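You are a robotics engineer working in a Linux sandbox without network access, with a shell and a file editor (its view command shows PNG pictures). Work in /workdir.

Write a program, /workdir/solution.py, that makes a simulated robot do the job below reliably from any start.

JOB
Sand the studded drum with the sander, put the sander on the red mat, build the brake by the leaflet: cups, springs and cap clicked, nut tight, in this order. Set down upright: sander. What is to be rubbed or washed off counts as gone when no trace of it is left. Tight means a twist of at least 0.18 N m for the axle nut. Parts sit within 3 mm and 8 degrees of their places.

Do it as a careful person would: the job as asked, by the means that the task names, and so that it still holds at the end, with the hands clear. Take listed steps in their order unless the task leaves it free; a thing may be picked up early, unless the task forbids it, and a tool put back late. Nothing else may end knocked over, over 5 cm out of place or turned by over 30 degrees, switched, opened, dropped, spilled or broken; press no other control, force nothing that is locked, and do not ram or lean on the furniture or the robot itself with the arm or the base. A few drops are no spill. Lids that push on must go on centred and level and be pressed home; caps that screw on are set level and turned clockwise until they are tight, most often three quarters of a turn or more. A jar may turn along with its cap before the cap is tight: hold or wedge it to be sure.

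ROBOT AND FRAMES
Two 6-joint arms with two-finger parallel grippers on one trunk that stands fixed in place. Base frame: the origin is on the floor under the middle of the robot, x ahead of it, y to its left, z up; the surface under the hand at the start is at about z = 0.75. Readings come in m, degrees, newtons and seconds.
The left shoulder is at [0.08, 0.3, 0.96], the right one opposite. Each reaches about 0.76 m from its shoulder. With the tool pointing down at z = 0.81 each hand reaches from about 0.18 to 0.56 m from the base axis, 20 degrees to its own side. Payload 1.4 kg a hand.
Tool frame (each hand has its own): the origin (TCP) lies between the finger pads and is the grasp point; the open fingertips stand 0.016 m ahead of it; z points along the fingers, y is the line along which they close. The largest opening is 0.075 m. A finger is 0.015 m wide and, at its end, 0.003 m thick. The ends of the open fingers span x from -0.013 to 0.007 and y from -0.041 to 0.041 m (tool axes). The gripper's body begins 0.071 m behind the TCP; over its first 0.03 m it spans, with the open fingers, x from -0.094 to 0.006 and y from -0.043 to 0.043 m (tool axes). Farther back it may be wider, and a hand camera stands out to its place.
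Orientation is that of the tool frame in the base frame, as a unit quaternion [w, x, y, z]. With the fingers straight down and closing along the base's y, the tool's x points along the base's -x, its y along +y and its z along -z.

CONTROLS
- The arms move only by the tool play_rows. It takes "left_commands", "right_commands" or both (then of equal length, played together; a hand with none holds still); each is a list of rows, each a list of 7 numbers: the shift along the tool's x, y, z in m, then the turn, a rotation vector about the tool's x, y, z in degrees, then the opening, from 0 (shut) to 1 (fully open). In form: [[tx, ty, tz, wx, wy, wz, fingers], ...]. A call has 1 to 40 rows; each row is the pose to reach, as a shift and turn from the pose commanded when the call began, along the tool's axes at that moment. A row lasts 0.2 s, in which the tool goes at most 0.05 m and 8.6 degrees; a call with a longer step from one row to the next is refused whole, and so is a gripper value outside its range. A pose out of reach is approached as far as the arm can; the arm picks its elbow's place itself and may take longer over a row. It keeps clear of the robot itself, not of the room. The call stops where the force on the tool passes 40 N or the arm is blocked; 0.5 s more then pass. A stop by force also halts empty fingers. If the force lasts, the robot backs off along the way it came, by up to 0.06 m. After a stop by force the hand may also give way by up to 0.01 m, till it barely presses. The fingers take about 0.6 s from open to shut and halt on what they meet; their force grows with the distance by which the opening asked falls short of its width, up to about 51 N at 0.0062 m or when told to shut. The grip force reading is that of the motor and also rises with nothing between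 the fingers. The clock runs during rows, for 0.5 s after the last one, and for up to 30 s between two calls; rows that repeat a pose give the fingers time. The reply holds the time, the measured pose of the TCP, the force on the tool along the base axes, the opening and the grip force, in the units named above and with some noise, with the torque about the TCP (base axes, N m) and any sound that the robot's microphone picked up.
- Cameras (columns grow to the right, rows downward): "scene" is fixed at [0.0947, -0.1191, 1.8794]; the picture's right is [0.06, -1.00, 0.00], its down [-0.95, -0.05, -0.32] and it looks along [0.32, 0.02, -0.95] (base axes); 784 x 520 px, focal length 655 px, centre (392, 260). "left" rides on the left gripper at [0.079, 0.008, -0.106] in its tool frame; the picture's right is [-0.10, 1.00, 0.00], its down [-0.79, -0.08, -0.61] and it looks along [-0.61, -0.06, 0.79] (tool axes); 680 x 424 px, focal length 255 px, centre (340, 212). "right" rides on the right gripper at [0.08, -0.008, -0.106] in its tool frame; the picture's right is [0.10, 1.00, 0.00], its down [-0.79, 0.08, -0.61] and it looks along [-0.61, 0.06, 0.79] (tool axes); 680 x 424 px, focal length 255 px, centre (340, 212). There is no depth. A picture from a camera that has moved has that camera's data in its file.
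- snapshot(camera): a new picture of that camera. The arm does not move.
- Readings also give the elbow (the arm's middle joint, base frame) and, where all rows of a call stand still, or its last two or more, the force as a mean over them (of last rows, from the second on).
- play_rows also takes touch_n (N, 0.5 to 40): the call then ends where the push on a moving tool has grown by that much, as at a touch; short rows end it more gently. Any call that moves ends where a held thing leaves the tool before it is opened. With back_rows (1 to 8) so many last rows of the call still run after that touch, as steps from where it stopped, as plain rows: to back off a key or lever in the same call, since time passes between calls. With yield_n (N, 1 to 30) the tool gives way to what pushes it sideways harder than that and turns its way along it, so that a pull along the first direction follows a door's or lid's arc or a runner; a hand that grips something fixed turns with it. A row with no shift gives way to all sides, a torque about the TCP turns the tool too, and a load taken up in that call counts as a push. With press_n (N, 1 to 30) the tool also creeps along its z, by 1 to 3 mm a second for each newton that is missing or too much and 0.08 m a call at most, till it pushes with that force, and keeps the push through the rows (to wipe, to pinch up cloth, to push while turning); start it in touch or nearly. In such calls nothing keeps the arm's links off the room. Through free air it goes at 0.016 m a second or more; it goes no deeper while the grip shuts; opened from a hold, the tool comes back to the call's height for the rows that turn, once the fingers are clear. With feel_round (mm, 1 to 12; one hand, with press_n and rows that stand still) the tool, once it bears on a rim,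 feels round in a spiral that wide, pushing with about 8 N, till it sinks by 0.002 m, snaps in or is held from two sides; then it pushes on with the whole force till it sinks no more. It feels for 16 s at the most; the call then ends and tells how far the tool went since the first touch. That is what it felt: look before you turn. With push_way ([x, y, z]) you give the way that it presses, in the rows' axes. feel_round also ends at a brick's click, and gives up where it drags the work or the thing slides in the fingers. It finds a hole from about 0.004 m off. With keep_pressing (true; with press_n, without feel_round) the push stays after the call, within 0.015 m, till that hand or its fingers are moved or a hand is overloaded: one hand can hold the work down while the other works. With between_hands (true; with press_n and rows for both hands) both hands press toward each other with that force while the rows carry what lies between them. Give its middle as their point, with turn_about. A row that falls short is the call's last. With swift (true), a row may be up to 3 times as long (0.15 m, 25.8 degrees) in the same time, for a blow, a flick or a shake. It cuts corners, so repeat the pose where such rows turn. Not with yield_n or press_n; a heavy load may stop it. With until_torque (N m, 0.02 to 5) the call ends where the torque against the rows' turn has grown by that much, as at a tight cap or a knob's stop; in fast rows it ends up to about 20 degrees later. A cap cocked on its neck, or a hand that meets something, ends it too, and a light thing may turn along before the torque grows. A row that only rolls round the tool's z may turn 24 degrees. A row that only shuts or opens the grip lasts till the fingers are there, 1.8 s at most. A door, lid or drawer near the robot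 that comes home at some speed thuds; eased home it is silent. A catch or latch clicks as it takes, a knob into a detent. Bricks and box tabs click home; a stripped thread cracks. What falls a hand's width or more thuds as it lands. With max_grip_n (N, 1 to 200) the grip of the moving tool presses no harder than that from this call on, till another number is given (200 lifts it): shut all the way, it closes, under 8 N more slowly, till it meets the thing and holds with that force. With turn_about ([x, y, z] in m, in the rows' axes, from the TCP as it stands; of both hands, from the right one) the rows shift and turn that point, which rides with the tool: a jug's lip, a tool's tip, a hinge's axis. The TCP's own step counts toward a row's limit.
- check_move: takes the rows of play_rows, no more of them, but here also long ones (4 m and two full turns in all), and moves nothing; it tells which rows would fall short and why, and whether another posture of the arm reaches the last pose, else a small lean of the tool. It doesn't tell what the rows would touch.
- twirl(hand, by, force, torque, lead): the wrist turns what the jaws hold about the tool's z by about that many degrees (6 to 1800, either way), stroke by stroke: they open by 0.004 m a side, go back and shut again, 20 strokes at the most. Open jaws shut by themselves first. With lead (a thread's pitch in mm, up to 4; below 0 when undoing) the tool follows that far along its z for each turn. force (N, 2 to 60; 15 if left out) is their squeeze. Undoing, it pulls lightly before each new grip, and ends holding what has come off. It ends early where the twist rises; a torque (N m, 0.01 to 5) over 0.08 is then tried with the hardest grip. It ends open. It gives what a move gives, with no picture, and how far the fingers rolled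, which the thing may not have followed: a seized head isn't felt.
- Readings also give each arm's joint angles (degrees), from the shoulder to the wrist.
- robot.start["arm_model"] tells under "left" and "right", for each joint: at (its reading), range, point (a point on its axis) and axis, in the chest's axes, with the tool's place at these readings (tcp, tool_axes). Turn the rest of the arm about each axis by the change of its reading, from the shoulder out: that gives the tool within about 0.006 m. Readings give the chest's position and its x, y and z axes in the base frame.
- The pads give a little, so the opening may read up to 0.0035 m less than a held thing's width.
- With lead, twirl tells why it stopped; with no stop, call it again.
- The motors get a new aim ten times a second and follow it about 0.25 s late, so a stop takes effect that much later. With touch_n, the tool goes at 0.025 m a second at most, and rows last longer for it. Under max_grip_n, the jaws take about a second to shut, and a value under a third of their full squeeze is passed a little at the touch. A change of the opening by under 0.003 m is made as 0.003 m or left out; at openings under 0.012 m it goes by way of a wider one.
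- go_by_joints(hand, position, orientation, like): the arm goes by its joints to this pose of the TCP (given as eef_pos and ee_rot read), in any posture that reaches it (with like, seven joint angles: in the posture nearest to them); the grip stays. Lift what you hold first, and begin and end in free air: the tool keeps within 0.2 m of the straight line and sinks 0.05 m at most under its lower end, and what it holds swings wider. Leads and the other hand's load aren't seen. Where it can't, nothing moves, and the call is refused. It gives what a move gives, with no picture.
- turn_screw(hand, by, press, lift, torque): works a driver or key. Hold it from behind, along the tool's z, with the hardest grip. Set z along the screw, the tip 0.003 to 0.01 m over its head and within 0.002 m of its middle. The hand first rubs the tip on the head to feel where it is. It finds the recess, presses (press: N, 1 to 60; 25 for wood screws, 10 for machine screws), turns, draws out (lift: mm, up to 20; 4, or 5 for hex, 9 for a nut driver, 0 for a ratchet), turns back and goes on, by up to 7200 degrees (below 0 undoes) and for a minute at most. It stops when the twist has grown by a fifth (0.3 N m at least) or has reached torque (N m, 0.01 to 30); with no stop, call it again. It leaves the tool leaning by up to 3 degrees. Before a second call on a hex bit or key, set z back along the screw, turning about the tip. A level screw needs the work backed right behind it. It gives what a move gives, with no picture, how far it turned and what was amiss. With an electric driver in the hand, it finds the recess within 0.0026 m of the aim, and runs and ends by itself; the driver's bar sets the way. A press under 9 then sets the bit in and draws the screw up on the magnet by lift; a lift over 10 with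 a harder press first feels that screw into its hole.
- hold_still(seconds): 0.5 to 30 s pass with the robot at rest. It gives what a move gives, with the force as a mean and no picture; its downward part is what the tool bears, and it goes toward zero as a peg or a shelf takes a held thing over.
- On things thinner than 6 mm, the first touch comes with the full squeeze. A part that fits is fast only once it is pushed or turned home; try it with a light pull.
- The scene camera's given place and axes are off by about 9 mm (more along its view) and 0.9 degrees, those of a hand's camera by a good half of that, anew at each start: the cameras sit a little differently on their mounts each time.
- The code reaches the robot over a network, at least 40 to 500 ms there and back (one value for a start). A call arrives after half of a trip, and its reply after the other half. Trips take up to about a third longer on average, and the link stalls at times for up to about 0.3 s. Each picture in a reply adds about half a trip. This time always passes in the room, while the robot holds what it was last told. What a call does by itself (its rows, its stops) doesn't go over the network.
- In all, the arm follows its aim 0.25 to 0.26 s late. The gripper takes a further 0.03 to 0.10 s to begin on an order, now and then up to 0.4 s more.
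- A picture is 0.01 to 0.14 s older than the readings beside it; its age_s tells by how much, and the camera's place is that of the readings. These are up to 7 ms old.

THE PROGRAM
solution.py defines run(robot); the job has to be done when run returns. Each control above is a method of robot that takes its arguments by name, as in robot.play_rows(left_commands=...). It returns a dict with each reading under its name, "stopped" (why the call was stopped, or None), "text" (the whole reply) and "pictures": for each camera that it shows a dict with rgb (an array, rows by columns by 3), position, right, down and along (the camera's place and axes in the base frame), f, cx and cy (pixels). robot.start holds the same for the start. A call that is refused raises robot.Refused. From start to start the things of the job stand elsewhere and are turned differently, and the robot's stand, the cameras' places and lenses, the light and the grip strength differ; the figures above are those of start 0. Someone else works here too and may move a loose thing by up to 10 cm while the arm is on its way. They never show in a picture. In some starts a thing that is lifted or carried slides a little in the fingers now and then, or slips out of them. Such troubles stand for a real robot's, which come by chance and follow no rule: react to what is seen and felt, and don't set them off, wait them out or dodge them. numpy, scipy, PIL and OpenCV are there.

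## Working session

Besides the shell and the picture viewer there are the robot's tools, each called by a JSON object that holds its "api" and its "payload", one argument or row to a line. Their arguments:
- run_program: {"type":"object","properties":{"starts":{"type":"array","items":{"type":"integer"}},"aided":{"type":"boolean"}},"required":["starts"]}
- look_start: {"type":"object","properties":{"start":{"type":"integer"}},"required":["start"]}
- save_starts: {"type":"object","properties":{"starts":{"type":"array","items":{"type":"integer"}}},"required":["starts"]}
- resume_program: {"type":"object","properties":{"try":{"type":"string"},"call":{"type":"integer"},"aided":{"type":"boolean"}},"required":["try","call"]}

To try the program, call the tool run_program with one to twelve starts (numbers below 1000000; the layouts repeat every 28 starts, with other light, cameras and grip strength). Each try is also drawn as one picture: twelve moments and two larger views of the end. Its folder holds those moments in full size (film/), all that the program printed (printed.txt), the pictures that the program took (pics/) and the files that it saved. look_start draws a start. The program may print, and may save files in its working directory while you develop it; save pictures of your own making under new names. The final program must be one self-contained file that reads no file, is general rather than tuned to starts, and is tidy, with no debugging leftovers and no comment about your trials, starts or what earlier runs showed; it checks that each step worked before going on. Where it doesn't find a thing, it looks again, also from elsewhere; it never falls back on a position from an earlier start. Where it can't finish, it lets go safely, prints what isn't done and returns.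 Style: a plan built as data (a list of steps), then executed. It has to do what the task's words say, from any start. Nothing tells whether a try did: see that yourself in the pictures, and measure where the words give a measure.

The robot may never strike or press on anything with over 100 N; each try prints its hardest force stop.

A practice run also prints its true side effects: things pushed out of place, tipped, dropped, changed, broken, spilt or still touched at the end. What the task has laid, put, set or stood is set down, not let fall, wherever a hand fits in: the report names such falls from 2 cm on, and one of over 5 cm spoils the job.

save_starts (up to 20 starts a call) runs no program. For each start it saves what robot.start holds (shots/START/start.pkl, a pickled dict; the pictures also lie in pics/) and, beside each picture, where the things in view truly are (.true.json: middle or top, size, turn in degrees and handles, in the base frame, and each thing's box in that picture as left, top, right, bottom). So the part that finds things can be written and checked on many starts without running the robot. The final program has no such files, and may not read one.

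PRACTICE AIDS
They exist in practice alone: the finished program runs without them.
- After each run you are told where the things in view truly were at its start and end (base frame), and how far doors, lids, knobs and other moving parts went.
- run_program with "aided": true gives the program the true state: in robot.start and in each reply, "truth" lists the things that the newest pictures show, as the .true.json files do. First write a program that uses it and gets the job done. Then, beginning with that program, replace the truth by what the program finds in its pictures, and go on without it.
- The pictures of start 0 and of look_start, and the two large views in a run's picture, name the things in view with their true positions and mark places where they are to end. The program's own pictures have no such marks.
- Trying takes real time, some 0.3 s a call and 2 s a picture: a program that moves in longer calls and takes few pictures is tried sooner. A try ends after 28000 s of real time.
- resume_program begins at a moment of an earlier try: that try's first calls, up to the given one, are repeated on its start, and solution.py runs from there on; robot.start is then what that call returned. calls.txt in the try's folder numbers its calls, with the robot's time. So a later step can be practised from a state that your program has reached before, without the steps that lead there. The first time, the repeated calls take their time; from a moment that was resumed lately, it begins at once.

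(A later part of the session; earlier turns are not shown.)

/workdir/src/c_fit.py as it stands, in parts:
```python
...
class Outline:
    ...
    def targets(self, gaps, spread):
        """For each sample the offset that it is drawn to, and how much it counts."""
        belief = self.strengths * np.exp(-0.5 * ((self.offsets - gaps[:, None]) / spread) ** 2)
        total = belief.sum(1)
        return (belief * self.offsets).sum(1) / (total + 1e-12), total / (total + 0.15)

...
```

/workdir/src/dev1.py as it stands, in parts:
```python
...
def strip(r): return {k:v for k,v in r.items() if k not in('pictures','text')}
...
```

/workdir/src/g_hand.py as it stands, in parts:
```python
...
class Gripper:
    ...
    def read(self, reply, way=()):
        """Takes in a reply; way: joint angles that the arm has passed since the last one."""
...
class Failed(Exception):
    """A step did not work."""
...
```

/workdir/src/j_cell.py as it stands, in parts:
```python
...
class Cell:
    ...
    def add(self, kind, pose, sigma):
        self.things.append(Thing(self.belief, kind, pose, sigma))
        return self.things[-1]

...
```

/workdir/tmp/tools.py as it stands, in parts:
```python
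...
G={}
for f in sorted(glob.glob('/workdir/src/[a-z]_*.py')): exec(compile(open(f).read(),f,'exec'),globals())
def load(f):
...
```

{"api": "run_program", "payload": {
  "starts": [30,32,33,35,38,40,42,43],
  "aided": true
}}

```text
start 30: the program ran to its end; ended at 221 s after 103 calls; force stops 0; side effects: br emery is still touched; picture: runs/066_start30/film.png
truly, at the start (base frame, m): sander middle [0.227, -0.125, 0.768], turned -100.0 degrees; studded drum middle [0.456, -0.133, 0.798], turned -69.0 degrees; wheel cylinder middle [0.223, 0.292, 0.763], turned -157.0 degrees; relined shoe middle [0.345, 0.468, 0.764], turned 118.0 degrees; wheel bearing middle [0.207, 0.11, 0.756], turned -92.0 degrees; relined shoe middle [0.334, 0.321, 0.764], turned -86.0 degrees; wheel bearing middle [0.27, 0.219, 0.756], turned 85.0 degrees; spacer tube middle [0.297, -0.008, 0.772], turned 30.0 degrees; axle washer middle [0.265, 0.085, 0.763], turned -90.0 degrees; hold-down cup middle [0.225, 0.497, 0.756], turned 74.0 degrees; hold-down cup middle [0.237, 0.41, 0.756], turned -74.0 degrees; return spring middle [0.47, 0.283, 0.754], turned 177.0 degrees; return spring middle [0.423, 0.251, 0.754], turned -15.0 degrees; axle nut middle [0.202, -0.002, 0.756], turned 58.0 degrees; dust cap middle [0.552, 0.442, 0.765], turned 35.0 degrees; cork-lined disc middle [0.355, -0.45, 0.819], turned 0.0 degrees
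truly, at the end (base frame, m): sander middle [0.317, -0.079, 0.801], turned -59.0 degrees; studded drum middle [0.456, -0.133, 0.798], turned -69.0 degrees; wheel cylinder middle [0.223, 0.292, 0.763], turned -157.0 degrees; relined shoe middle [0.345, 0.468, 0.764], turned 118.0 degrees; wheel bearing middle [0.207, 0.11, 0.756], turned -92.0 degrees; relined shoe middle [0.334, 0.321, 0.764], turned -86.0 degrees; wheel bearing middle [0.27, 0.219, 0.756], turned 85.0 degrees; spacer tube middle [0.297, -0.008, 0.772], turned 30.0 degrees; axle washer middle [0.265, 0.085, 0.763], turned -90.0 degrees; hold-down cup middle [0.225, 0.497, 0.756], turned 74.0 degrees; hold-down cup middle [0.237, 0.41, 0.756], turned -74.0 degrees; return spring middle [0.47, 0.283, 0.754], turned 177.0 degrees; return spring middle [0.423, 0.251, 0.754], turned -15.0 degrees; axle nut middle [0.202, -0.002, 0.756], turned 58.0 degrees; dust cap middle [0.552, 0.442, 0.765], turned 35.0 degrees; cork-lined disc middle [0.355, -0.45, 0.819], turned 0.0 degrees

start 32: the program ran to its end; ended at 572 s after 219 calls; force stops 0; side effects: br emery is still touched; picture: runs/066_start32/film.png
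truly, at the start (base frame, m): sander middle [0.358, -0.043, 0.768], turned -68.0 degrees; studded drum middle [0.544, -0.273, 0.798], turned 36.0 degrees; red mat top [0.41, -0.22, 0.755], turned -90.0 degrees; wheel cylinder middle [0.39, 0.324, 0.763], turned 3.0 degrees; relined shoe middle [0.528, 0.503, 0.764], turned 96.0 degrees; wheel bearing middle [0.36, 0.486, 0.756], turned 12.0 degrees; relined shoe middle [0.498, 0.281, 0.764], turned 2.0 degrees; wheel bearing middle [0.36, 0.151, 0.756], turned 179.0 degrees; spacer tube middle [0.589, -0.022, 0.772], turned -118.0 degrees; axle washer middle [0.415, 0.085, 0.763], turned -90.0 degrees; hold-down cup middle [0.454, 0.414, 0.756], turned -64.0 degrees; hold-down cup middle [0.363, 0.398, 0.756], turned 105.0 degrees; return spring middle [0.651, 0.357, 0.754], turned -7.0 degrees; return spring middle [0.68, 0.239, 0.754], turned 98.0 degrees; axle nut middle [0.419, 0.01, 0.756], turned -68.0 degrees; dust cap middle [0.769, 0.375, 0.765], turned 109.0 degrees
truly, at the end (base frame, m): sander middle [0.357, -0.044, 0.799], turned -68.0 degrees; studded drum middle [0.544, -0.273, 0.798], turned 36.0 degrees; wheel cylinder middle [0.39, 0.324, 0.763], turned 3.0 degrees; relined shoe middle [0.528, 0.503, 0.764], turned 96.0 degrees; wheel bearing middle [0.36, 0.486, 0.756], turned 12.0 degrees; relined shoe middle [0.498, 0.281, 0.764], turned 2.0 degrees; wheel bearing middle [0.36, 0.151, 0.756], turned 179.0 degrees; spacer tube middle [0.589, -0.022, 0.772], turned -118.0 degrees; axle washer middle [0.415, 0.085, 0.763], turned -90.0 degrees; hold-down cup middle [0.454, 0.414, 0.756], turned -64.0 degrees; hold-down cup middle [0.363, 0.398, 0.756], turned 105.0 degrees; return spring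 middle [0.651, 0.357, 0.754], turned -7.0 degrees; return spring middle [0.68, 0.239, 0.754], turned 98.0 degrees; axle nut middle [0.419, 0.01, 0.756], turned -68.0 degrees; dust cap middle [0.769, 0.375, 0.765], turned 109.0 degrees; cork-lined disc middle [0.505, -0.45, 0.819], turned 0.0 degrees
find the things: the drum is nowhere to be seen

start 33: the program ran to its end; ended at 341 s after 133 calls; force stops 0; side effects: br emery is still touched; picture: runs/066_start33/film.png
truly, at the start (base frame, m): sander middle [0.331, -0.212, 0.768], turned -19.0 degrees; studded drum middle [0.573, -0.327, 0.798], turned -104.0 degrees; red mat top [0.36, -0.32, 0.755], turned -90.0 degrees; wheel cylinder middle [0.497, 0.185, 0.763], turned 38.0 degrees; relined shoe middle [0.434, 0.408, 0.764], turned 83.0 degrees; wheel bearing middle [0.406, 0.076, 0.756], turned 166.0 degrees; relined shoe middle [0.468, 0.292, 0.764], turned -115.0 degrees; wheel bearing middle [0.404, 0.175, 0.756], turned -71.0 degrees; spacer tube middle [0.308, 0.246, 0.772], turned 95.0 degrees; axle washer middle [0.365, -0.015, 0.763], turned -90.0 degrees; hold-down cup middle [0.297, 0.437, 0.756], turned -68.0 degrees; hold-down cup middle [0.368, 0.334, 0.756], turned -149.0 degrees; return spring middle [0.585, 0.22, 0.762], turned -90.0 degrees; return spring middle [0.648, 0.183, 0.754], turned 56.0 degrees; axle nut middle [0.391, -0.14, 0.756], turned -106.0 degrees; dust cap middle [0.711, 0.34, 0.765], turned 123.0 degrees
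truly, at the end (base frame, m): sander middle [0.332, -0.212, 0.802], turned -19.0 degrees; studded drum middle [0.573, -0.327, 0.798], turned -104.0 degrees; red mat top [0.36, -0.32, 0.755], turned -90.0 degrees; wheel cylinder middle [0.497, 0.185, 0.763], turned 38.0 degrees; relined shoe middle [0.434, 0.408, 0.764], turned 83.0 degrees; wheel bearing middle [0.406, 0.076, 0.756], turned 166.0 degrees; relined shoe middle [0.468, 0.292, 0.764], turned -115.0 degrees; wheel bearing middle [0.404, 0.175, 0.756], turned -71.0 degrees; spacer tube middle [0.308, 0.246, 0.772], turned 95.0 degrees; axle washer middle [0.365, -0.015, 0.763], turned -90.0 degrees; hold-down cup middle [0.297, 0.437, 0.756], turned -68.0 degrees; hold-down cup middle [0.368, 0.334, 0.756], turned -149.0 degrees; return spring middle [0.585, 0.22, 0.762], turned -90.0 degrees; return spring middle [0.648, 0.183, 0.754], turned 56.0 degrees; dust cap middle [0.711, 0.34, 0.765], turned 123.0 degrees; cork-lined disc middle [0.455, -0.55, 0.819], turned 0.0 degrees

start 35: the program ran to its end; ended at 278 s after 108 calls; force stops 0; side effects: br emery is still touched; picture: runs/066_start35/film.png
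truly, at the start (base frame, m): sander middle [0.37, -0.052, 0.768], turned -5.0 degrees; studded drum middle [0.547, -0.283, 0.798], turned -92.0 degrees; red mat top [0.36, -0.27, 0.755], turned -90.0 degrees; wheel cylinder middle [0.516, 0.245, 0.763], turned 56.0 degrees; relined shoe middle [0.45, 0.443, 0.764], turned 104.0 degrees; wheel bearing middle [0.601, 0.178, 0.756], turned 94.0 degrees; relined shoe middle [0.415, 0.173, 0.764], turned 165.0 degrees; wheel bearing middle [0.323, 0.175, 0.756], turned 84.0 degrees; spacer tube middle [0.652, -0.104, 0.772], turned 76.0 degrees; axle washer middle [0.365, 0.035, 0.763], turned -90.0 degrees; hold-down cup middle [0.354, 0.423, 0.756], turned -5.0 degrees; hold-down cup middle [0.321, 0.264, 0.756], turned 78.0 degrees; return spring middle [0.585, 0.27, 0.762], turned -90.0 degrees; return spring middle [0.645, 0.27, 0.762], turned -90.0 degrees; axle nut middle [0.525, -0.121, 0.756], turned 42.0 degrees; dust cap middle [0.713, 0.447, 0.765], turned 67.0 degrees
truly, at the end (base frame, m): sander middle [0.369, -0.053, 0.802], turned -5.0 degrees; studded drum middle [0.547, -0.283, 0.798], turned -92.0 degrees; red mat top [0.36, -0.27, 0.755], turned -90.0 degrees; wheel cylinder middle [0.516, 0.245, 0.763], turned 56.0 degrees; relined shoe middle [0.45, 0.443, 0.764], turned 104.0 degrees; wheel bearing middle [0.601, 0.178, 0.756], turned 94.0 degrees; relined shoe middle [0.415, 0.173, 0.764], turned 165.0 degrees; wheel bearing middle [0.323, 0.175, 0.756], turned 84.0 degrees; spacer tube middle [0.652, -0.104, 0.772], turned 76.0 degrees; axle washer middle [0.365, 0.035, 0.763], turned -90.0 degrees; hold-down cup middle [0.354, 0.423, 0.756], turned -5.0 degrees; hold-down cup middle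 [0.321, 0.264, 0.756], turned 78.0 degrees; return spring middle [0.585, 0.27, 0.762], turned -90.0 degrees; return spring middle [0.645, 0.27, 0.762], turned -90.0 degrees; axle nut middle [0.525, -0.121, 0.756], turned 42.0 degrees; dust cap middle [0.713, 0.447, 0.765], turned 67.0 degrees

start 38: the program ran to its end; ended at 209 s after 81 calls; force stops 0; side effects: br emery tipped; sander was let fall 3 cm into its place; picture: runs/066_start38/film.png
truly, at the start (base frame, m): sander middle [0.375, -0.229, 0.768], turned -90.0 degrees; studded drum middle [0.531, -0.201, 0.798], turned 92.0 degrees; red mat top [0.31, -0.27, 0.755], turned -90.0 degrees; wheel cylinder middle [0.637, 0.17, 0.763], turned -38.0 degrees; relined shoe middle [0.46, 0.442, 0.764], turned 104.0 degrees; wheel bearing middle [0.288, 0.468, 0.756], turned -126.0 degrees; relined shoe middle [0.332, 0.164, 0.764], turned 49.0 degrees; wheel bearing middle [0.287, -0.043, 0.756], turned 63.0 degrees; spacer tube middle [0.368, 0.263, 0.772], turned -107.0 degrees; axle washer middle [0.315, 0.035, 0.763], turned -90.0 degrees; hold-down cup middle [0.379, 0.309, 0.756], turned 110.0 degrees; hold-down cup middle [0.296, 0.309, 0.756], turned -95.0 degrees; return spring middle [0.484, 0.254, 0.754], turned 122.0 degrees; return spring middle [0.601, 0.361, 0.754], turned 169.0 degrees; axle nut middle [0.38, -0.063, 0.756], turned 116.0 degrees; dust cap middle [0.769, 0.292, 0.765], turned -95.0 degrees
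truly, at the end (base frame, m): sander middle [0.417, -0.223, 0.766], turned -94.0 degrees; studded drum middle [0.531, -0.201, 0.798], turned 92.0 degrees; red mat top [0.31, -0.27, 0.755], turned -90.0 degrees; wheel cylinder middle [0.637, 0.17, 0.763], turned -38.0 degrees; relined shoe middle [0.46, 0.442, 0.764], turned 104.0 degrees; wheel bearing middle [0.288, 0.468, 0.756], turned -126.0 degrees; relined shoe middle [0.332, 0.164, 0.764], turned 49.0 degrees; wheel bearing middle [0.287, -0.043, 0.756], turned 63.0 degrees; spacer tube middle [0.368, 0.263, 0.772], turned -107.0 degrees; axle washer middle [0.315, 0.035, 0.763], turned -90.0 degrees; hold-down cup middle [0.379, 0.309, 0.756], turned 110.0 degrees; hold-down cup middle [0.296, 0.309, 0.756], turned -95.0 degrees; return spring middle [0.484, 0.254, 0.754], turned 122.0 degrees; return spring middle [0.601, 0.361, 0.754], turned 169.0 degrees; axle nut middle [0.38, -0.063, 0.756], turned 116.0 degrees; dust cap middle [0.769, 0.292, 0.765], turned -95.0 degrees

start 40: the program ran to its end; ended at 214 s after 80 calls; force stops 0; side effects: br emery is still touched; picture: runs/066_start40/film.png
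truly, at the start (base frame, m): sander middle [0.342, -0.161, 0.768], turned 21.0 degrees; studded drum middle [0.506, -0.179, 0.798], turned -5.0 degrees; red mat top [0.31, -0.27, 0.755], turned -90.0 degrees; wheel cylinder middle [0.662, 0.298, 0.763], turned -84.0 degrees; relined shoe middle [0.408, 0.42, 0.764], turned 93.0 degrees; wheel bearing middle [0.362, 0.114, 0.756], turned -60.0 degrees; relined shoe middle [0.346, 0.216, 0.764], turned -100.0 degrees; wheel bearing middle [0.462, 0.496, 0.756], turned 99.0 degrees; spacer tube middle [0.303, -0.087, 0.772], turned 164.0 degrees; axle washer middle [0.315, 0.035, 0.763], turned -90.0 degrees; hold-down cup middle [0.297, 0.428, 0.756], turned -84.0 degrees; hold-down cup middle [0.279, 0.368, 0.756], turned -89.0 degrees; return spring middle [0.495, 0.218, 0.754], turned -54.0 degrees; axle nut middle [0.371, -0.07, 0.756], turned -109.0 degrees; dust cap middle [0.588, 0.382, 0.765], turned -96.0 degrees; cork-lined disc middle [0.405, -0.5, 0.819], turned 0.0 degrees
truly, at the end (base frame, m): sander middle [0.343, -0.159, 0.803], turned 21.0 degrees; studded drum middle [0.506, -0.179, 0.798], turned -5.0 degrees; red mat top [0.31, -0.27, 0.755], turned -90.0 degrees; wheel cylinder middle [0.662, 0.298, 0.763], turned -84.0 degrees; relined shoe middle [0.408, 0.42, 0.764], turned 93.0 degrees; wheel bearing middle [0.362, 0.114, 0.756], turned -60.0 degrees; relined shoe middle [0.346, 0.216, 0.764], turned -100.0 degrees; wheel bearing middle [0.462, 0.496, 0.756], turned 99.0 degrees; spacer tube middle [0.303, -0.087, 0.772], turned 164.0 degrees; axle washer middle [0.315, 0.035, 0.763], turned -90.0 degrees; hold-down cup middle [0.297, 0.428, 0.756], turned -84.0 degrees; hold-down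 cup middle [0.279, 0.368, 0.756], turned -89.0 degrees; return spring middle [0.495, 0.218, 0.754], turned -54.0 degrees; return spring middle [0.609, 0.118, 0.754], turned 95.0 degrees; axle nut middle [0.371, -0.07, 0.756], turned -109.0 degrees; dust cap middle [0.588, 0.382, 0.765], turned -96.0 degrees

start 42: the program ran to its end; ended at 194 s after 82 calls; force stops 0; side effects: br emery is still touched; picture: runs/066_start42/film.png
truly, at the start (base frame, m): sander middle [0.456, -0.097, 0.768], turned 5.0 degrees; studded drum middle [0.547, -0.264, 0.798], turned -1.0 degrees; red mat top [0.36, -0.22, 0.755], turned -90.0 degrees; wheel cylinder middle [0.692, 0.442, 0.763], turned 165.0 degrees; relined shoe middle [0.417, 0.466, 0.764], turned 89.0 degrees; wheel bearing middle [0.401, 0.151, 0.756], turned 45.0 degrees; relined shoe middle [0.495, 0.289, 0.764], turned 36.0 degrees; wheel bearing middle [0.371, 0.246, 0.756], turned -60.0 degrees; spacer tube middle [0.523, -0.016, 0.772], turned -170.0 degrees; axle washer middle [0.365, 0.085, 0.763], turned -90.0 degrees; hold-down cup middle [0.408, 0.542, 0.756], turned -49.0 degrees; hold-down cup middle [0.33, 0.371, 0.756], turned 122.0 degrees; return spring middle [0.585, 0.32, 0.762], turned -90.0 degrees; return spring middle [0.645, 0.32, 0.762], turned -90.0 degrees; axle nut middle [0.323, -0.061, 0.756], turned -129.0 degrees; dust cap middle [0.615, 0.424, 0.765], turned 179.0 degrees
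truly, at the end (base frame, m): sander middle [0.459, -0.096, 0.803], turned 5.0 degrees; studded drum middle [0.547, -0.264, 0.798], turned -1.0 degrees; red mat top [0.36, -0.22, 0.755], turned -90.0 degrees; wheel cylinder middle [0.692, 0.442, 0.763], turned 165.0 degrees; relined shoe middle [0.417, 0.466, 0.764], turned 89.0 degrees; wheel bearing middle [0.401, 0.151, 0.756], turned 45.0 degrees; relined shoe middle [0.495, 0.289, 0.764], turned 36.0 degrees; wheel bearing middle [0.371, 0.246, 0.756], turned -60.0 degrees; spacer tube middle [0.523, -0.016, 0.772], turned -170.0 degrees; axle washer middle [0.365, 0.085, 0.763], turned -90.0 degrees; hold-down cup middle [0.408, 0.542, 0.756], turned -49.0 degrees; hold-down cup middle [0.33, 0.371, 0.756], turned 122.0 degrees; return spring middle [0.585, 0.32, 0.762], turned -90.0 degrees; return spring middle [0.645, 0.32, 0.762], turned -90.0 degrees; axle nut middle [0.323, -0.061, 0.756], turned -129.0 degrees; dust cap middle [0.615, 0.424, 0.765], turned 179.0 degrees

start 43: the program ran to its end; ended at 632 s after 242 calls; force stops 0; side effects: br emery is still touched; picture: runs/066_start43/film.png
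truly, at the start (base frame, m): sander middle [0.277, -0.119, 0.768], turned -70.0 degrees; studded drum middle [0.502, -0.172, 0.798], turned 12.0 degrees; red mat top [0.31, -0.22, 0.755], turned -90.0 degrees; wheel cylinder middle [0.489, 0.488, 0.763], turned -118.0 degrees; relined shoe middle [0.342, 0.446, 0.764], turned 65.0 degrees; wheel bearing middle [0.676, 0.434, 0.756], turned -89.0 degrees; relined shoe middle [0.426, 0.299, 0.764], turned -143.0 degrees; wheel bearing middle [0.285, 0.176, 0.756], turned -78.0 degrees; spacer tube middle [0.378, 0.02, 0.772], turned 63.0 degrees; axle washer middle [0.315, 0.085, 0.763], turned -90.0 degrees; hold-down cup middle [0.302, 0.541, 0.756], turned -95.0 degrees; hold-down cup middle [0.324, 0.296, 0.756], turned -42.0 degrees; return spring middle [0.535, 0.32, 0.762], turned -90.0 degrees; return spring middle [0.619, 0.241, 0.754], turned -106.0 degrees; axle nut middle [0.282, -0.046, 0.756], turned -136.0 degrees; dust cap middle [0.598, 0.453, 0.765], turned -74.0 degrees
truly, at the end (base frame, m): sander middle [0.34, -0.11, 0.802], turned -75.0 degrees; studded drum middle [0.502, -0.172, 0.798], turned 12.0 degrees; red mat top [0.31, -0.22, 0.755], turned -90.0 degrees; wheel cylinder middle [0.489, 0.488, 0.763], turned -118.0 degrees; relined shoe middle [0.342, 0.446, 0.764], turned 65.0 degrees; wheel bearing middle [0.676, 0.434, 0.756], turned -89.0 degrees; relined shoe middle [0.426, 0.299, 0.764], turned -143.0 degrees; wheel bearing middle [0.285, 0.176, 0.756], turned -78.0 degrees; spacer tube middle [0.378, 0.02, 0.772], turned 63.0 degrees; axle washer middle [0.315, 0.085, 0.763], turned -90.0 degrees; hold-down cup middle [0.302, 0.541, 0.756], turned -95.0 degrees; hold-down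 cup middle [0.324, 0.296, 0.756], turned -42.0 degrees; return spring middle [0.535, 0.32, 0.762], turned -90.0 degrees; return spring middle [0.619, 0.241, 0.754], turned -106.0 degrees; axle nut middle [0.282, -0.046, 0.756], turned -136.0 degrees; dust cap middle [0.598, 0.453, 0.765], turned -74.0 degrees
find the things: the left shoe is nowhere to be seen
sand the drum: the sander is not where it should be
```

```bash
cd /workdir; tail -12 runs/066_start40/log.txt | cut -c1-200; grep -h "CHECK\|FAILED" runs/066_*/log.txt | cut -c1-200
```

```text
    return step.do(cell)
           ~~~~~~~^^^^^^
  File "solution.py", line 2947, in do
    self.action(cell, *[self.seat] if self.seat else [])
    ~~~~~~~~~~~^^^^^^^^^^^^^^^^^^^^^^^^^^^^^^^^^^^^^^^^^
  File "solution.py", line 2797, in sand_drum
    rusty = rusty_ones(cell, hand, drum, rusty)
  File "solution.py", line 2023, in rusty_ones
    cell.travel(hand, next_view(views[np.lexsort([-outward, tints.count(1)])[0]]))
                      ^^^^^^^^^
NameError: name 'next_view' is not defined

[76] CHECK [-3.  -4.7 -0.8] 9 9 9 4 6 3 5 6 5 4 2 7 0 5 2 2
[113] FAILED find the things the drum is nowhere to be seen survey:2781 seek:2666
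[207] CHECK [-11.  -10.1  -0.6] red mat!18/1 sander!16/1 left shoe!14/1 right shoe!13/0 cap!14/5 bearing!14/1 9 spacer!15/6 washer!15/1 spring!13/1 12 nut!15/2 10 12 drum!22/1 10
[122] CHECK [ 4.8 -2.5 -0.2] 7 5 5 3 4 5 7 4 6 7 5 6 6 3 4 5
[99] CHECK [-2.2 -2.2 -0.3] 5 5 5 2 3 2 2 8 4 2 2 4 3 1 3 2
[69] CHECK [16.6 -5.2 -0.8] drum!13/1 red mat!14/1 sander!13/0 left shoe!20/1 right shoe!16/0 cap!18/2 bearing!15/1 bearing!21/5 spacer!18/1 washer!16/1 spring!21/1 spring!23/0 nut!14/1 cup!20/6 cup!1
[69] CHECK [-9.2  6.   0.8] 8 3 7 left shoe!17/0 right shoe!15/1 cap!17/5 12 bearing!15/7 8 10 10 11 9 cup!14/0 cup!14/5 wheel cylinder!14/0
[69] CHECK [2.9 3.5 0.2] 7 4 5 3 4 4 4 4 6 3 5 5 3 6 4 5
[109] FAILED find the things the left shoe is nowhere to be seen survey:2781 seek:2666
[222] CHECK [-0.3 -5.8 -0.7] 8 7 6 4 7 3 8 5 4 8 7 6 3 5 6 3
[224] FAILED sand the drum the sander is not where it should be sand_drum:2795 fetch:1720 take:1668 grip:1641 close_on:1624 look:1619
```

```bash
cd /workdir; cat > tmp/lint.py <<'EOF'
import sys,ast,symtable,builtins,re
src=open(sys.argv[1]).read(); top=symtable.symtable(src,'s','exec')
defined={s.get_name() for s in top.get_symbols() if s.is_assigned() or s.is_imported() or s.is_namespace()}|set(dir(builtins))
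used=set()
def walk(t):
    for s in t.get_symbols():
        if s.is_referenced() and (s.is_global() or t is top):
            used.add(s.get_name())
            if s.get_name() not in defined: print('!! UNDEFINED',s.get_name(),'in',t.get_name())
    for c in t.get_children(): walk(c)
walk(top)
tree=ast.parse(src)
attrs={n.attr for n in ast.walk(tree) if isinstance(n,ast.Attribute) and isinstance(n.ctx,ast.Load)}
made={n.attr for n in ast.walk(tree) if isinstance(n,ast.Attribute) and isinstance(n.ctx,ast.Store)}
for c in ast.walk(tree):
    if isinstance(c,ast.ClassDef):
        for n in c.body:
            if isinstance(n,ast.FunctionDef): made.add(n.name)
            for m in ast.walk(n) if isinstance(n,(ast.Assign,ast.AnnAssign)) else []:
                if isinstance(m,ast.Name) and isinstance(m.ctx,ast.Store): made.add(m.id)
for n in ast.walk(tree):
    if isinstance(n,ast.Attribute) and isinstance(n.ctx,ast.Load) and n.attr not in made:
        v=n.value; name=v.id if isinstance(v,ast.Name) else v.attr if isinstance(v,ast.Attribute) else ''
        if name in('self','cell','hand','thing','seat','kind','yoke','leg','grasp','drum','room','belief') and n.attr not in('index',): print('!! ATTR',name,n.attr,n.lineno)
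if len(sys.argv)>2:
    print('unused globals:',sorted(defined-set(dir(builtins))-used-{'run'})); print('unused attrs:',sorted(a for a in made-attrs if not a.startswith('__')))
    print('long lines:',[k+1 for k,l in enumerate(src.split('\n')) if len(l)>140])
EOF
cat > tmp/final.py <<'EOF'
"""src -> final text (no logging)"""
import glob,re,ast,sys
src=''.join(open(f).read() for f in sorted(glob.glob('/workdir/src/[a-z]_*.py')))
tree=ast.parse(src); drop=set()
def islog(n): return isinstance(n,ast.Expr) and isinstance(n.value,ast.Call) and getattr(n.value.func,'id','') in('LOG','DEBUG') or isinstance(n,ast.If) and all(map(islog,n.body)) and not n.orelse or isinstance(n,ast.Assign) and getattr(n.targets[0],'attr','')=='last'
for n in ast.walk(tree):
    if isinstance(n,ast.stmt) and islog(n): drop|=set(range(n.lineno,n.end_lineno+1))
out='\n'.join(l.rstrip() for k,l in enumerate(src.split('\n'),1) if k not in drop)
out=re.sub(r'\n{4,}','\n\n\n',out).strip()+'\n'
open(sys.argv[1],'w').write(out)
EOF
sed -i 's|python -c "import ast;ast.parse(open(.solution.py.).read())"|python tmp/final.py tmp/fin.py; python tmp/lint.py tmp/fin.py|' tmp/b; cat tmp/b; python tmp/final.py tmp/fin.py; python tmp/lint.py tmp/fin.py v; wc tmp/fin.py; cat src/m_sand.py src/q_survey.py
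```

```text
#!/bin/bash
# tmp/b upto [run n]...
cd /workdir; U=$1; shift; R=""; while [ -n "$2" ]; do R="$R('$1',$2),"; shift; shift; done; echo "UPTO=$U; RESUME=[$R]" > tmp/par.py; tmp/build.sh tmp/run17.py tmp/par.py; python tmp/final.py tmp/fin.py; python tmp/lint.py tmp/fin.py
!! UNDEFINED next_view in rub
!! UNDEFINED next_view in rusty_ones
!! ATTR belief sum 387
unused globals: ['FINGER_SECTIONS', 'least_squares', 'linear_sum_assignment', 'loft', 'touch']
unused attrs: ['force', 'gaps']
long lines: [1186, 1252, 1275]
  3005  17429 146867 tmp/fin.py


# ---------------------------------------------------------------------------------------------
# Sanding: the drum's cone is rubbed eighth by eighth, with the pad as flat as the arm allows.
# ---------------------------------------------------------------------------------------------

CONE_MIDDLE = np.insert(CONE.mean(0), 1, 0)
CONE_DOWN = unit(np.insert(CONE[0] - CONE[1], 1, 0))
CONE_NORMAL = np.cross(CONE_DOWN, [0, 1, 0])
EIGHTHS = 22.5 + 45 * np.arange(8)
PAD = np.c_[box(-30, 30, -16, 16), np.zeros(4)]
RUB_FORCE, RUB_DRAG, STROKES = 7.0, 0.25, 18
RUBBED = np.array([1.5, 1.5, 0, 0, 0, 1.5])   # how far the drum may shift under a rub
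RUSTY = 0.27


def rubbing(drum, attitudes, angle, lift=0.0):
    """Poses of the sander, in some attitudes, whose pad touches the middle of the cone at an angle."""
    place = drum.pose @ rz(angle)
    normal, corners = place[:3, :3] @ CONE_NORMAL, apply(attitudes, PAD)
    heights = corners @ normal
    heights -= heights.min(-1, keepdims=True)
    weights = np.exp(-heights / 2)
    weights /= weights.sum(-1, keepdims=True)
    contact = (weights[..., None] * (corners - heights[..., None] * normal)).sum(-2)
    poses = attitudes.copy()
    poses[..., :3, 3] = apply(place, CONE_MIDDLE) + lift * normal - contact
    return poses


def rubbing_attitude(cell, hand, drum, angle, tried):
    """The attitude of the held sander, unlike some that were tried, in which its pad lies flattest on the cone at an angle."""
    room, grasp = cell.room(hand), inv(hand.held.pose) @ hand.pose
    pitch, swing, roll = np.mgrid[0:66:6, -40:41:10, -90:91:15].reshape(3, -1)
    attitudes = rz(heading(drum.pose[:3, 3] - shoulder(hand.side))) @ ry(180 - pitch) @ rx(swing) @ rz(roll) @ inv(grasp)
    attitudes[:, :3, 3] = 0
    tools = np.stack([rubbing(drum, attitudes, angle + aside, lift) @ grasp for aside, lift in ((-16, 7), (16, 7), (0, 25))], 1)
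    slants = np.degrees(np.arccos(attitudes[:, :3, 2] @ (drum.pose @ rz(angle))[:3, :3] @ CONE_NORMAL))
    costs = strain(room.joints(tools)).max(1) + slants / 25
    for attitude in tried:
        costs += 2 * np.exp(-np.square(attitudes - attitude).sum((1, 2)) / 0.5)
    for k in np.argsort(costs)[:400]:
        if costs[k] < np.inf and room.free(tools[k], hand.opening).min() > 2.5:
            LOG("rub", angle, slants[k], pitch[k], swing[k], roll[k])
            return attitudes[k]
    raise Failed("a part of the drum is out of the sander's reach")


def rub(cell, hand, drum, angle, tried):
    sander, attitude = hand.held, rubbing_attitude(cell, hand, drum, angle, tried)
    tried.append(attitude)

    def at(aside, lift=0.0):
        return tool_for(hand, rubbing(drum, attitude, angle + aside, lift))

    cell.travel(hand, at(0, 25))
    if not cell.look(hand, [drum, sander], 12):
        cell.travel(hand, next_view(outlooks(cell, hand, apply(drum.pose, DRUM.middle))))
        if not cell.look(hand, [drum], 24):
            raise Lost(drum)
        cell.travel(hand, at(0, 25))
    place, aims = (drum.pose @ rz(angle))[:3, :3], hand.lead(hand.line(at(0, 2), 8))
    hand.bears = apply(inv(hand.pose) @ sander.pose, [0, 0, 0])
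    for stroke, aside in itertools.product(range(STROKES), (-5, 4, 13, 14)):
        way = (-1) ** stroke
        hand.push = RUB_FORCE * place @ (np.array([0, way * RUB_DRAG, 0]) - CONE_NORMAL)
        aims += hand.lead([hand.joints_for(at(way * aside))])
    hand.push = np.zeros(3)
    trouble = hand.play(aims + hand.lead([hand.joints_for(at(0, lift)) for lift in (0, 10, 25)]))
    LOG("rubbed", trouble, TT(drum))
    drum.loosen(RUBBED)
    hand.sync()


def rusty_ones(cell, hand, drum, angles):
    """Those of some eighths of the cone that are more orange than the drum's bare top."""
    slant = CONE_MIDDLE + np.outer([-7, -3, 1, 5], CONE_DOWN)
    patches = apply(rz(np.add.outer(angles, np.linspace(-15, 15, 9))), slant).reshape(len(angles), -1, 3)
    normals, tints = apply(rz(angles), [CONE_NORMAL]), np.ma.masked_all((len(angles), 1))
    views = [outlooks(cell, hand, apply(drum.pose, patch.mean(0)), drum.pose[:3, :3] @ unit(normal[0] + UP))
             for patch, normal in zip(patches, normals)]
    for _ in range(12):
        outward = apply(drum.pose, patches[:, 0]) @ unit(drum.pose[:3, 3] - shoulder(hand.side))
        cell.travel(hand, next_view(views[np.lexsort([-outward, tints.count(1)])[0]]))
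        picture = hand.snapshot()
        if not cell.look(hand, [drum], 20, picture):
            raise Lost(drum)
        eye = inv(hand.eye)
        faces = np.concatenate([hand.body, *(apply(sight.frame(cell.belief.mean)[0], sight.shape.faces)
                                             for sight in [*hand.sights, hand.held.sight, drum.sight])])

        def orange(points):
            seen = apply(eye @ drum.pose, points.reshape(-1, 3))
            red, _, blue = picture.sample(picture.project(seen)[None])[0].T
            shown = picture.shows(seen) & ~hidden(seen, apply(eye, faces), 4)
            return np.ma.array(np.log((red + 5) / (blue + 5)), mask=~shown).reshape(points.shape[:-1])

        tint = orange(patches) - np.ma.median(orange(np.c_[ring(41, 40), np.full(40, 66)]))
        tint[(unit(inv(eye @ drum.pose)[:3, 3] - patches) * normals).sum(-1) < 0.25] = np.ma.masked
        tints = np.ma.hstack([tints, tint])
        LOG("tint", (np.ma.median(tint, 1) * 100).filled(-99).astype(int).tolist(), tint.count(1).tolist())
        if tints.count(1).min() >= 24:
            return angles[np.ma.median(tints, 1) > RUSTY]
    raise Failed("a part of the drum cannot be seen")


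# ---------------------------------------------------------------------------------------------
# The survey: the plate is found, the hands are measured against it, and then all else is sought.
# ---------------------------------------------------------------------------------------------

SIGHT_LINE = unit([-0.25, 0.0, 1.0])   # from a hand's camera, clear of the fingers
AHEAD, WORK_AREA = box(200, 1000, -500, 600), box(-320, 360, -500, 520)
SURVEY_SPOTS = ((-170, 320), (30, 300), (220, 300), (100, 110), (-170, 110), (-160, -110), (40, -240), (-160, -340))
WANTED = (DRUM, MAT, SANDER, RIGHT_SHOE, LEFT_SHOE, CAP, BEARING, BEARING, SPACER, WASHER, SPRING, SPRING, NUT, CUP, CUP, CYLINDER)
JUST_FOUND, ASTRAY = np.array([[6, 6, 0.3, 0.05, 0.05, 3], [5, 5, 4, 7, 7, 7]])
LEAST_MERITS = (1.6, 1.55, 1.45, 1.3)   # of a find, round by round


def outlooks(cell, hand, point, facing=None):
    """Ever new poses from which a hand's camera has a point in clear view, rather from where it is facing; each with its cost."""
    yaw, pitch, swing, distance = np.mgrid[-45:46:15, -15:56:10, -20:21:20, 170:531:30].reshape(4, -1)
    poses = rz(heading(point - shoulder(hand.side)) + yaw) @ ry(180 - pitch) @ rx(swing)
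    poses[:, :3, 3] = point - apply(poses, [hand.mount[:3, 3]])[:, 0] - distance[:, None] * (poses[:, :3, :3] @ SIGHT_LINE)
    room = cell.room(hand)
    joints = room.joints(poses)
    costs = strain(joints) + np.abs(distance - 230) / 50 + np.abs(pitch - 10) / 40 + np.where(poses[:, 2, 3] > 135, 0, np.inf)
    if facing is not None:
        costs += np.degrees(np.arccos(-poses[:, :3, :3] @ SIGHT_LINE @ facing)) / 6
    near = point + unit(apply(poses, [hand.mount[:3, 3]])[:, 0] - point)[:, None] * np.arange(45, 130, 12)[:, None]
    costs[costs < np.inf] += 3 * (1 - room.gap(near[costs < np.inf]) / 20)   # for what stands in the line of sight
    while costs.min() < np.inf:
        k = costs.argmin()
        if room.free(poses[k:k + 1], FULL_OPENING)[0] >= WAY_MARGIN:
            yield costs[k], poses[k]
            costs += 4 * np.exp(-np.nansum(np.square(joints - joints[k]), axis=1) / 30 ** 2)
        costs[k] = np.inf


def view_from(cell, camera, doubt=0.5):
    picture = camera.snapshot()
    if cell.plate:
        cell.look(camera, cell.marks, 0, picture)
    return View(picture, camera.eye, np.r_[cell.hiders(camera), camera.fingers], doubt)


def views_of(cell, spots, ranks):
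    """Views of some spots on the bench, from the outlooks of some ranks of the better hand, and a view of it all."""
    shots, views = [], []
    for spot, rank in itertools.product(spots, ranks):
        options = [(*option, hand) for hand in cell.hands for option in itertools.islice(outlooks(cell, hand, spot), rank, rank + 1)]
        shots += sorted(options, key=lambda option: option[0])[:1]
    for _, pose, hand in sorted(shots, key=lambda shot: (shot[2].parked, shot[2].side)):
        with contextlib.suppress(NoWay):
            cell.travel(hand, pose, None if hand.held else FULL_OPENING)
            views.append(view_from(cell, hand))
    cell.park_all()
    return views + [view_from(cell, cell.watcher)]


def seek(cell, wanted, spots):
    """Finds a thing for each of some kinds: first at some spots, then all over the bench and from other sides."""
    wanted, views = list(wanted), []
    for attempt, least in enumerate(LEAST_MERITS):
        views += views_of(cell, spots, [attempt])
        search, spots = Search(cell.plate.pose, WORK_AREA, views, cell.things), []
        for kind in list(wanted):
            merit, like, pose = search.find(SHOES if kind in SHOES else [kind], 4 + attempt)
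            pose = pose @ rz(0 if like is kind else 180)
            LOG("seek", attempt, kind.name, f"{merit:.2f}", apply(inv(cell.plate.pose), pose[:3, 3]), search.last)
            if merit > least:
                search.note(kind, pose)
                cell.add(kind, pose, doubt_of(kind))
                wanted.remove(kind)
            else:
                spots += [apply(pose, kind.middle)] if kind is not LEAFLET else survey_spots(cell)[4:6]
        if not wanted:
            return
        if attempt and LEAFLET not in wanted:
            spots += survey_spots(cell)
    raise Failed(f"the {wanted[0].name} is nowhere to be seen")


def doubt_of(kind):
    """About a thing that has just been found where it lies flat."""
    return JUST_FOUND + (kind is SPRING or kind in TIPPED) * np.array([0, 0, 0.3, 3, 3, 0])


def find_again(cell, thing):
    """Finds a thing that has been moved or has fallen; it may lie on its side, or on top of others."""
    place, name = apply(thing.pose, thing.kind.middle) * [1, 1, 0], thing.kind.name
    on_plate = np.linalg.norm((place - cell.plate.pose[:3, 3])[:2]) < 100
    kinds = [kind for kind in dict.fromkeys(WANTED + TIPPED) if kind.name == name]
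    others = [other for other in cell.things if other is not thing]
    thing.put(shift(*place) @ lying(thing.kind, 0), JUST_FOUND)
    views, spots = views_of(cell, [place + SHOE_WEB * on_plate * UP], [0, 1]), []
    for attempt, least in enumerate(LEAST_MERITS):
        if attempt:
            views += views_of(cell, spots, [attempt + 1])
        merit, kind, pose = Search(cell.plate.pose, WORK_AREA, views, others).find(kinds, 4 + attempt)
        doubt, middle = doubt_of(kind), apply(pose, kind.middle)
        LOG("again", attempt, name, kind in TIPPED, f"{merit:.2f}", middle)
        spots = [middle] + survey_spots(cell) * (attempt == 1)
        if thing.kind not in (DRUM, MAT) and (merit < least or cell.room(cell.hands[0], [thing]).gap(apply(pose, kind.points)) < 10):
            perched = Rummage(place if merit < least else middle, views, others, name).find(kinds, 4 + attempt)
            LOG("perched", perched[1] in TIPPED, f"{perched[0]:.2f}", pose_step(perched[2]))
            spots += [apply(perched[2], kind.middle)]
            if perched[0] > merit + 0.08:
                (merit, kind, pose), doubt = perched, ASTRAY
        if merit > least:
            thing.kind = kind
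            return thing.put(pose, doubt)
    raise Hopeless(f"the {name} is nowhere to be seen")


def survey_spots(cell):
    return [apply(cell.plate.pose, [*spot, 0]) for spot in SURVEY_SPOTS]


def find_plate(cell):
    """Finds the plate with cameras that are not yet measured."""
    views = [view_from(cell, cell.watcher, 1.0)]
    for hand in cell.hands:
        cell.belief.accept(cell.belief.fit(hand.snapshot(), hand.camera, hand.sights, hand.body, 0, (8, *SPREADS)))
        hand.go(shift(z=max(185 - hand.pose[2, 3], 0)) @ hand.pose @ ry(-15))
        hand.sync()
    for yaw in (-15, 10, -40):
        for hand in cell.hands:
            side = SIDES[hand.side]
            cell.move(hand, tool_pose([330, side * 200, 235], side * yaw, 15))
            views.append(view_from(cell, hand, 4.0))
            cell.park(hand)
        views.append(view_from(cell, cell.watcher, 1.0))
        search = Search(np.eye(4), AHEAD, views)
        merit, _, pose = search.find([PLATE], 8)
        LOG("plate", merit, pose_step(pose), search.last)
        if merit > 1.1:
            return cell.add(PLATE, shift(*pose[:2, 3]), [15, 15, 0.7, 0.01, 0.01, 6])
    raise Failed("the backing plate is nowhere to be seen")


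def turn_plate(cell, hand, picture):
    """Turns the plate's pose to where its pins fit a picture best."""
    base = shift(*cell.plate.base[:2, 3])

    def merit(yaw):
        cell.plate.base = base @ rz(yaw)
        return cell.belief.fit(picture, hand.camera, [cell.plate.sight], hand.solid, 60, (12, 8, *SPREADS)).scores[0]

    cell.plate.base = base @ rz(max(range(-60, 61, 10), key=merit))


def measure_hand(cell, hand, first):
    """Looks at the plate from several sides, which shows the arm's and the camera's errors."""
    good = 0
    for _, pose in itertools.islice(outlooks(cell, hand, apply(cell.plate.pose, [0, 0, 60])), 12):
        with contextlib.suppress(NoWay):
            cell.travel(hand, pose)
            picture = hand.snapshot()
            if first and not good:
                turn_plate(cell, hand, picture)
            good += cell.look(hand, [cell.plate], 60 if good < 3 else 10, picture, 0.53, (12, 8, *SPREADS))
        if good == 5:
            return
    raise Failed(f"the {hand.side} hand cannot make out the backing plate")


def nearer_hand(cell, thing):
    return min(cell.hands, key=lambda hand: distance_from(hand, thing))


def tell_shoes_apart(cell):
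    """The shoes are mirror images with much the same outline; a close look at each shows which is which."""
    shoes = [cell.the(kind) for kind in SHOES]
    views = views_of(cell, [apply(shoe.pose, shoe.kind.middle) for shoe in shoes], [0])
    search = Search(cell.plate.pose, WORK_AREA, views, [thing for thing in cell.things if thing not in shoes])
    ways = [[(*search.tried(kind, shoe.pose @ rz(0 if kind is shoe.kind else 180)), kind) for shoe, kind in zip(shoes, kinds)]
            for kinds in (SHOES, SHOES[::-1])]
    LOG("shoes", [[round(float(f[0]), 2) for f in way] for way in ways])
    for shoe, (_, pose, kind) in zip(shoes, max(ways, key=lambda way: way[0][0] + way[1][0])):
        shoe.kind = kind
        shoe.put(pose, JUST_FOUND)


def survey(cell):
    cell.things, cell.plate, cell.lost = [], None, set()
    cell.plate = find_plate(cell)
    nearer = nearer_hand(cell, cell.plate)
    measure_hand(cell, nearer, True)
    measure_hand(cell, cell.other(nearer), False)
    cell.park_all()
    cell.look(cell.watcher, [cell.plate], 24)
    for kind, pose in FIXTURES.items():
        cell.add(kind, cell.plate.pose @ pose, RESTING)
    seek(cell, [LEAFLET], apply(cell.plate.pose, [(30, 120, 60), (30, -120, 60)]))
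    seek(cell, WANTED, survey_spots(cell))
    tell_shoes_apart(cell)
```

```bash
cd /workdir; tmp/e <<'EOF'
sub('q_survey','''def view_from(cell''','''def next_view(outlook):
    for _, pose in outlook:
        return pose
    raise Failed("there is no clear view")


def view_from(cell''')
EOF
tmp/b 17; grep "plate \|seek . drum\|seek . leaf\|FAILED\|shoes" runs/066_start32/log.txt | cut -c1-170; grep "look" runs/066_start32/log.txt | head -24 | cut -c1-70 | paste - - -; grep "seek . [a-z]* shoe\|FAILED\|shoes" runs/066_start43/log.txt | cut -c1-170; tmp/lg 066_43 220 243 "" 150
```

```text
!! ATTR belief sum 387
[14] plate 1.4 [596.3 107.4  -0.    0.    0.   -0.9] [(0.29, 0.56), (0.2, 0.27), (0.22, 0.2)]
[44] seek 0 leaflet 1.91 [263.2 -59.2   0.1] [(0.4, 0.75), (0.4, 0.72), (0.4, 0.71)]
[63] seek 0 drum 1.24 [ -65.6 -404.    -0.1] [(0.44, 0.4), (0.44, 0.38), (0.44, 0.38)]
[69] seek 1 drum 0.84 [ -19.4 -436.1   -0.1] [(0.35, 0.24), (0.35, 0.24), (0.46, 0.18)]
[92] seek 2 drum 0.97 [ -61.6 -396.2   -0. ] [(0.45, 0.26), (0.32, 0.26), (0.45, 0.19)]
[113] seek 3 drum 0.84 [ -71.5 -402.8   -0.1] [(0.44, 0.2), (0.44, 0.19), (0.44, 0.18)]
[113] FAILED find the things the drum is nowhere to be seen survey:2781 seek:2666
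[125] plate 1.8 [586.3 110.1   0.   -0.    0.   -0.6] [(0.44, 0.69), (0.29, 0.23)]
[155] seek 0 leaflet 1.92 [266.9 -57.8   0.1] [(0.41, 0.75), (0.41, 0.72), (0.41, 0.71)]
[174] seek 0 drum 1.24 [ -17.6 -439.4   -0. ] [(0.35, 0.45), (0.43, 0.39), (0.35, 0.43)]
[180] seek 1 drum 1.77 [ -53.3 -396.2    0. ] [(0.45, 0.66), (0.45, 0.48), (0.45, 0.44)]
[207] shoes [[0.65, 0.6], [0.67, 0.69]]
[16] look l plate:0.70/639 f0.80 s3.4 	[18] look l plate:0.69/549 f0.81 s2.4 	[20] look l plate:0.67/654 f0.83 s2.6 
[22] look l plate:0.68/587 f0.81 s1.8 	[24] look l plate:0.64/654 f0.82 s2.2 	[27] look r plate:0.62/777 f0.82 s3.2 
[29] look r plate:0.64/721 f0.76 s2.8 	[31] look r plate:0.65/676 f0.79 s2.8 	[33] look r plate:0.65/685 f0.81 s3.0 
[35] look r plate:0.65/670 f0.59 s2.9 	[37] look s plate:0.69/797 f0.69 s2.9 	[39] look l plate:0.70/619 f0.75 s1.2 
[42] look r plate:0.68/775 f0.83 s2.3 	[44] look s plate:0.69/797 f0.69 s0.8 	[46] look l plate:0.71/271 f0.82 s1.8 
[48] look l plate:0.64/136 f0.82 s0.7 	[50] look l plate:0.00/0 f0.81 s0.6 	[52] look l plate:0.75/179 f0.82 s1.0 
[54] look l plate:0.72/215 f0.79 s2.3 	[56] look l plate:0.64/718 f0.69 s1.2 	[59] look r plate:0.68/650 f0.82 s1.9 
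[61] look r plate:0.73/407 f0.82 s1.1 	[63] look s plate:0.69/797 f0.69 s0.4 	[65] look r plate:0.00/0 f0.82 s0.5 
[63] seek 0 right shoe 1.89 [-168.8  291.5   14.1] [(0.6, 0.64), (0.56, 0.56), (0.36, 0.46)]
[63] seek 0 left shoe 1.58 [-37.1 203.5  14. ] [(0.34, 0.62), (0.38, 0.31), (0.32, 0.23)]
[67] seek 1 left shoe 1.25 [-32.6 202.8  14. ] [(0.41, 0.42), (0.43, 0.32), (0.28, 0.39)]
[88] seek 2 left shoe 0.95 [-38.2 203.2  14. ] [(0.26, 0.35), (0.4, 0.27), (0.38, 0.25)]
[109] seek 3 left shoe 1.26 [-37.9 204.2  14. ] [(0.42, 0.42), (0.43, 0.37), (0.27, 0.38)]
[109] FAILED find the things the left shoe is nowhere to be seen survey:2781 seek:2666
[170] seek 0 right shoe 1.88 [-170.1  290.6   14.1] [(0.61, 0.64), (0.58, 0.55), (0.37, 0.46)]
[170] seek 0 left shoe 1.13 [-24.4 203.2  14. ] [(0.38, 0.38), (0.26, 0.41), (0.41, 0.31)]
[174] seek 1 left shoe 1.35 [-35.6 203.2  14. ] [(0.46, 0.44), (0.46, 0.36), (0.31, 0.4)]
[195] seek 2 left shoe 1.16 [-34.2 202.5  14. ] [(0.39, 0.39), (0.41, 0.26), (0.27, 0.31)]
[216] seek 3 left shoe 1.39 [-38.8 203.4  14. ] [(0.42, 0.49), (0.43, 0.39), (0.28, 0.39)]
[222] shoes [[0.61, 0.46], [0.63, 0.63]]
[224] FAILED sand the drum the sander is not where it should be sand_drum:2795 fetch:1720 take:1668 grip:1641 close_on:1624 look:1619
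[220] look l plate:0.65/712 f0.82 s1.3 
[221] moved l 17 0.4 1.4
[222] look s plate:0.70/811 f0.70 s0.4 
[222] shoes [[0.61,0.46],[0.63,0.63]]
[222] saved before 1 222
[222] CHECK [-0.3 -5.8 -0.7] 8 7 6 4 7 3 8 5 4 8 7 6 3 5 6 3
[222] STEP 1 sand the drum t 578.0 cpu 86.6
[222] route sander 1.5 1 r0@[273 -123 0]:-0.0 r0@[365 -81 0]:-0.1 r3@[365 -81 0]:-0.1 r3@[498 -179 100]:-0.0
[223] moved r 28 0.5 2.8
[224] look r sander:0.20/152 f0.78 s4.0 BAD
[224] look r sander:0.20/153 f0.78 s2.8 BAD
[224] FAILED sand the drum the sander is not where it should be sand_drum:2795 fetch:1720 take:1668 grip:1641 close_on:1624 look:1619
[227] moved r 27 0.6 4.7
[228] moved l 31 0.5 2.8
[229] look l plate:0.70/75 f0.81 s0.9 
[230] moved l 9 1.2 2.8
[231] look l plate:0.00/0 f0.78 s0.4 
[232] moved l 34 0.3 1.6
[233] look s plate:0.70/811 f0.70 s0.3 
[233] again 0 sander False 2.00 [339.5 -115.3 18 ]
[233] route sander 0.1 1 r3@[339 -115 0]:0.1 r3@[498 -179 100]:-0.0
[234] moved r 29 0.4 1.3
[235] look r sander:0.74/159 f0.81 s2.4 
[237] look r sander:0.73/158 f0.73 s1.9 
[240] took sander right off [-2.1 0.7 -0.3 -0.2 -0.2 0.1] opening 57.1 [0.8 2.2 -0.4]
[242] look r sander:0.69/158 f0.78 s1.6 
[242] route sander 0.0 1 r1@[339 -115 34]:0.0 r1@[498 -179 100]:0.0
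[242] END crash Traceback (most recent call last):
```

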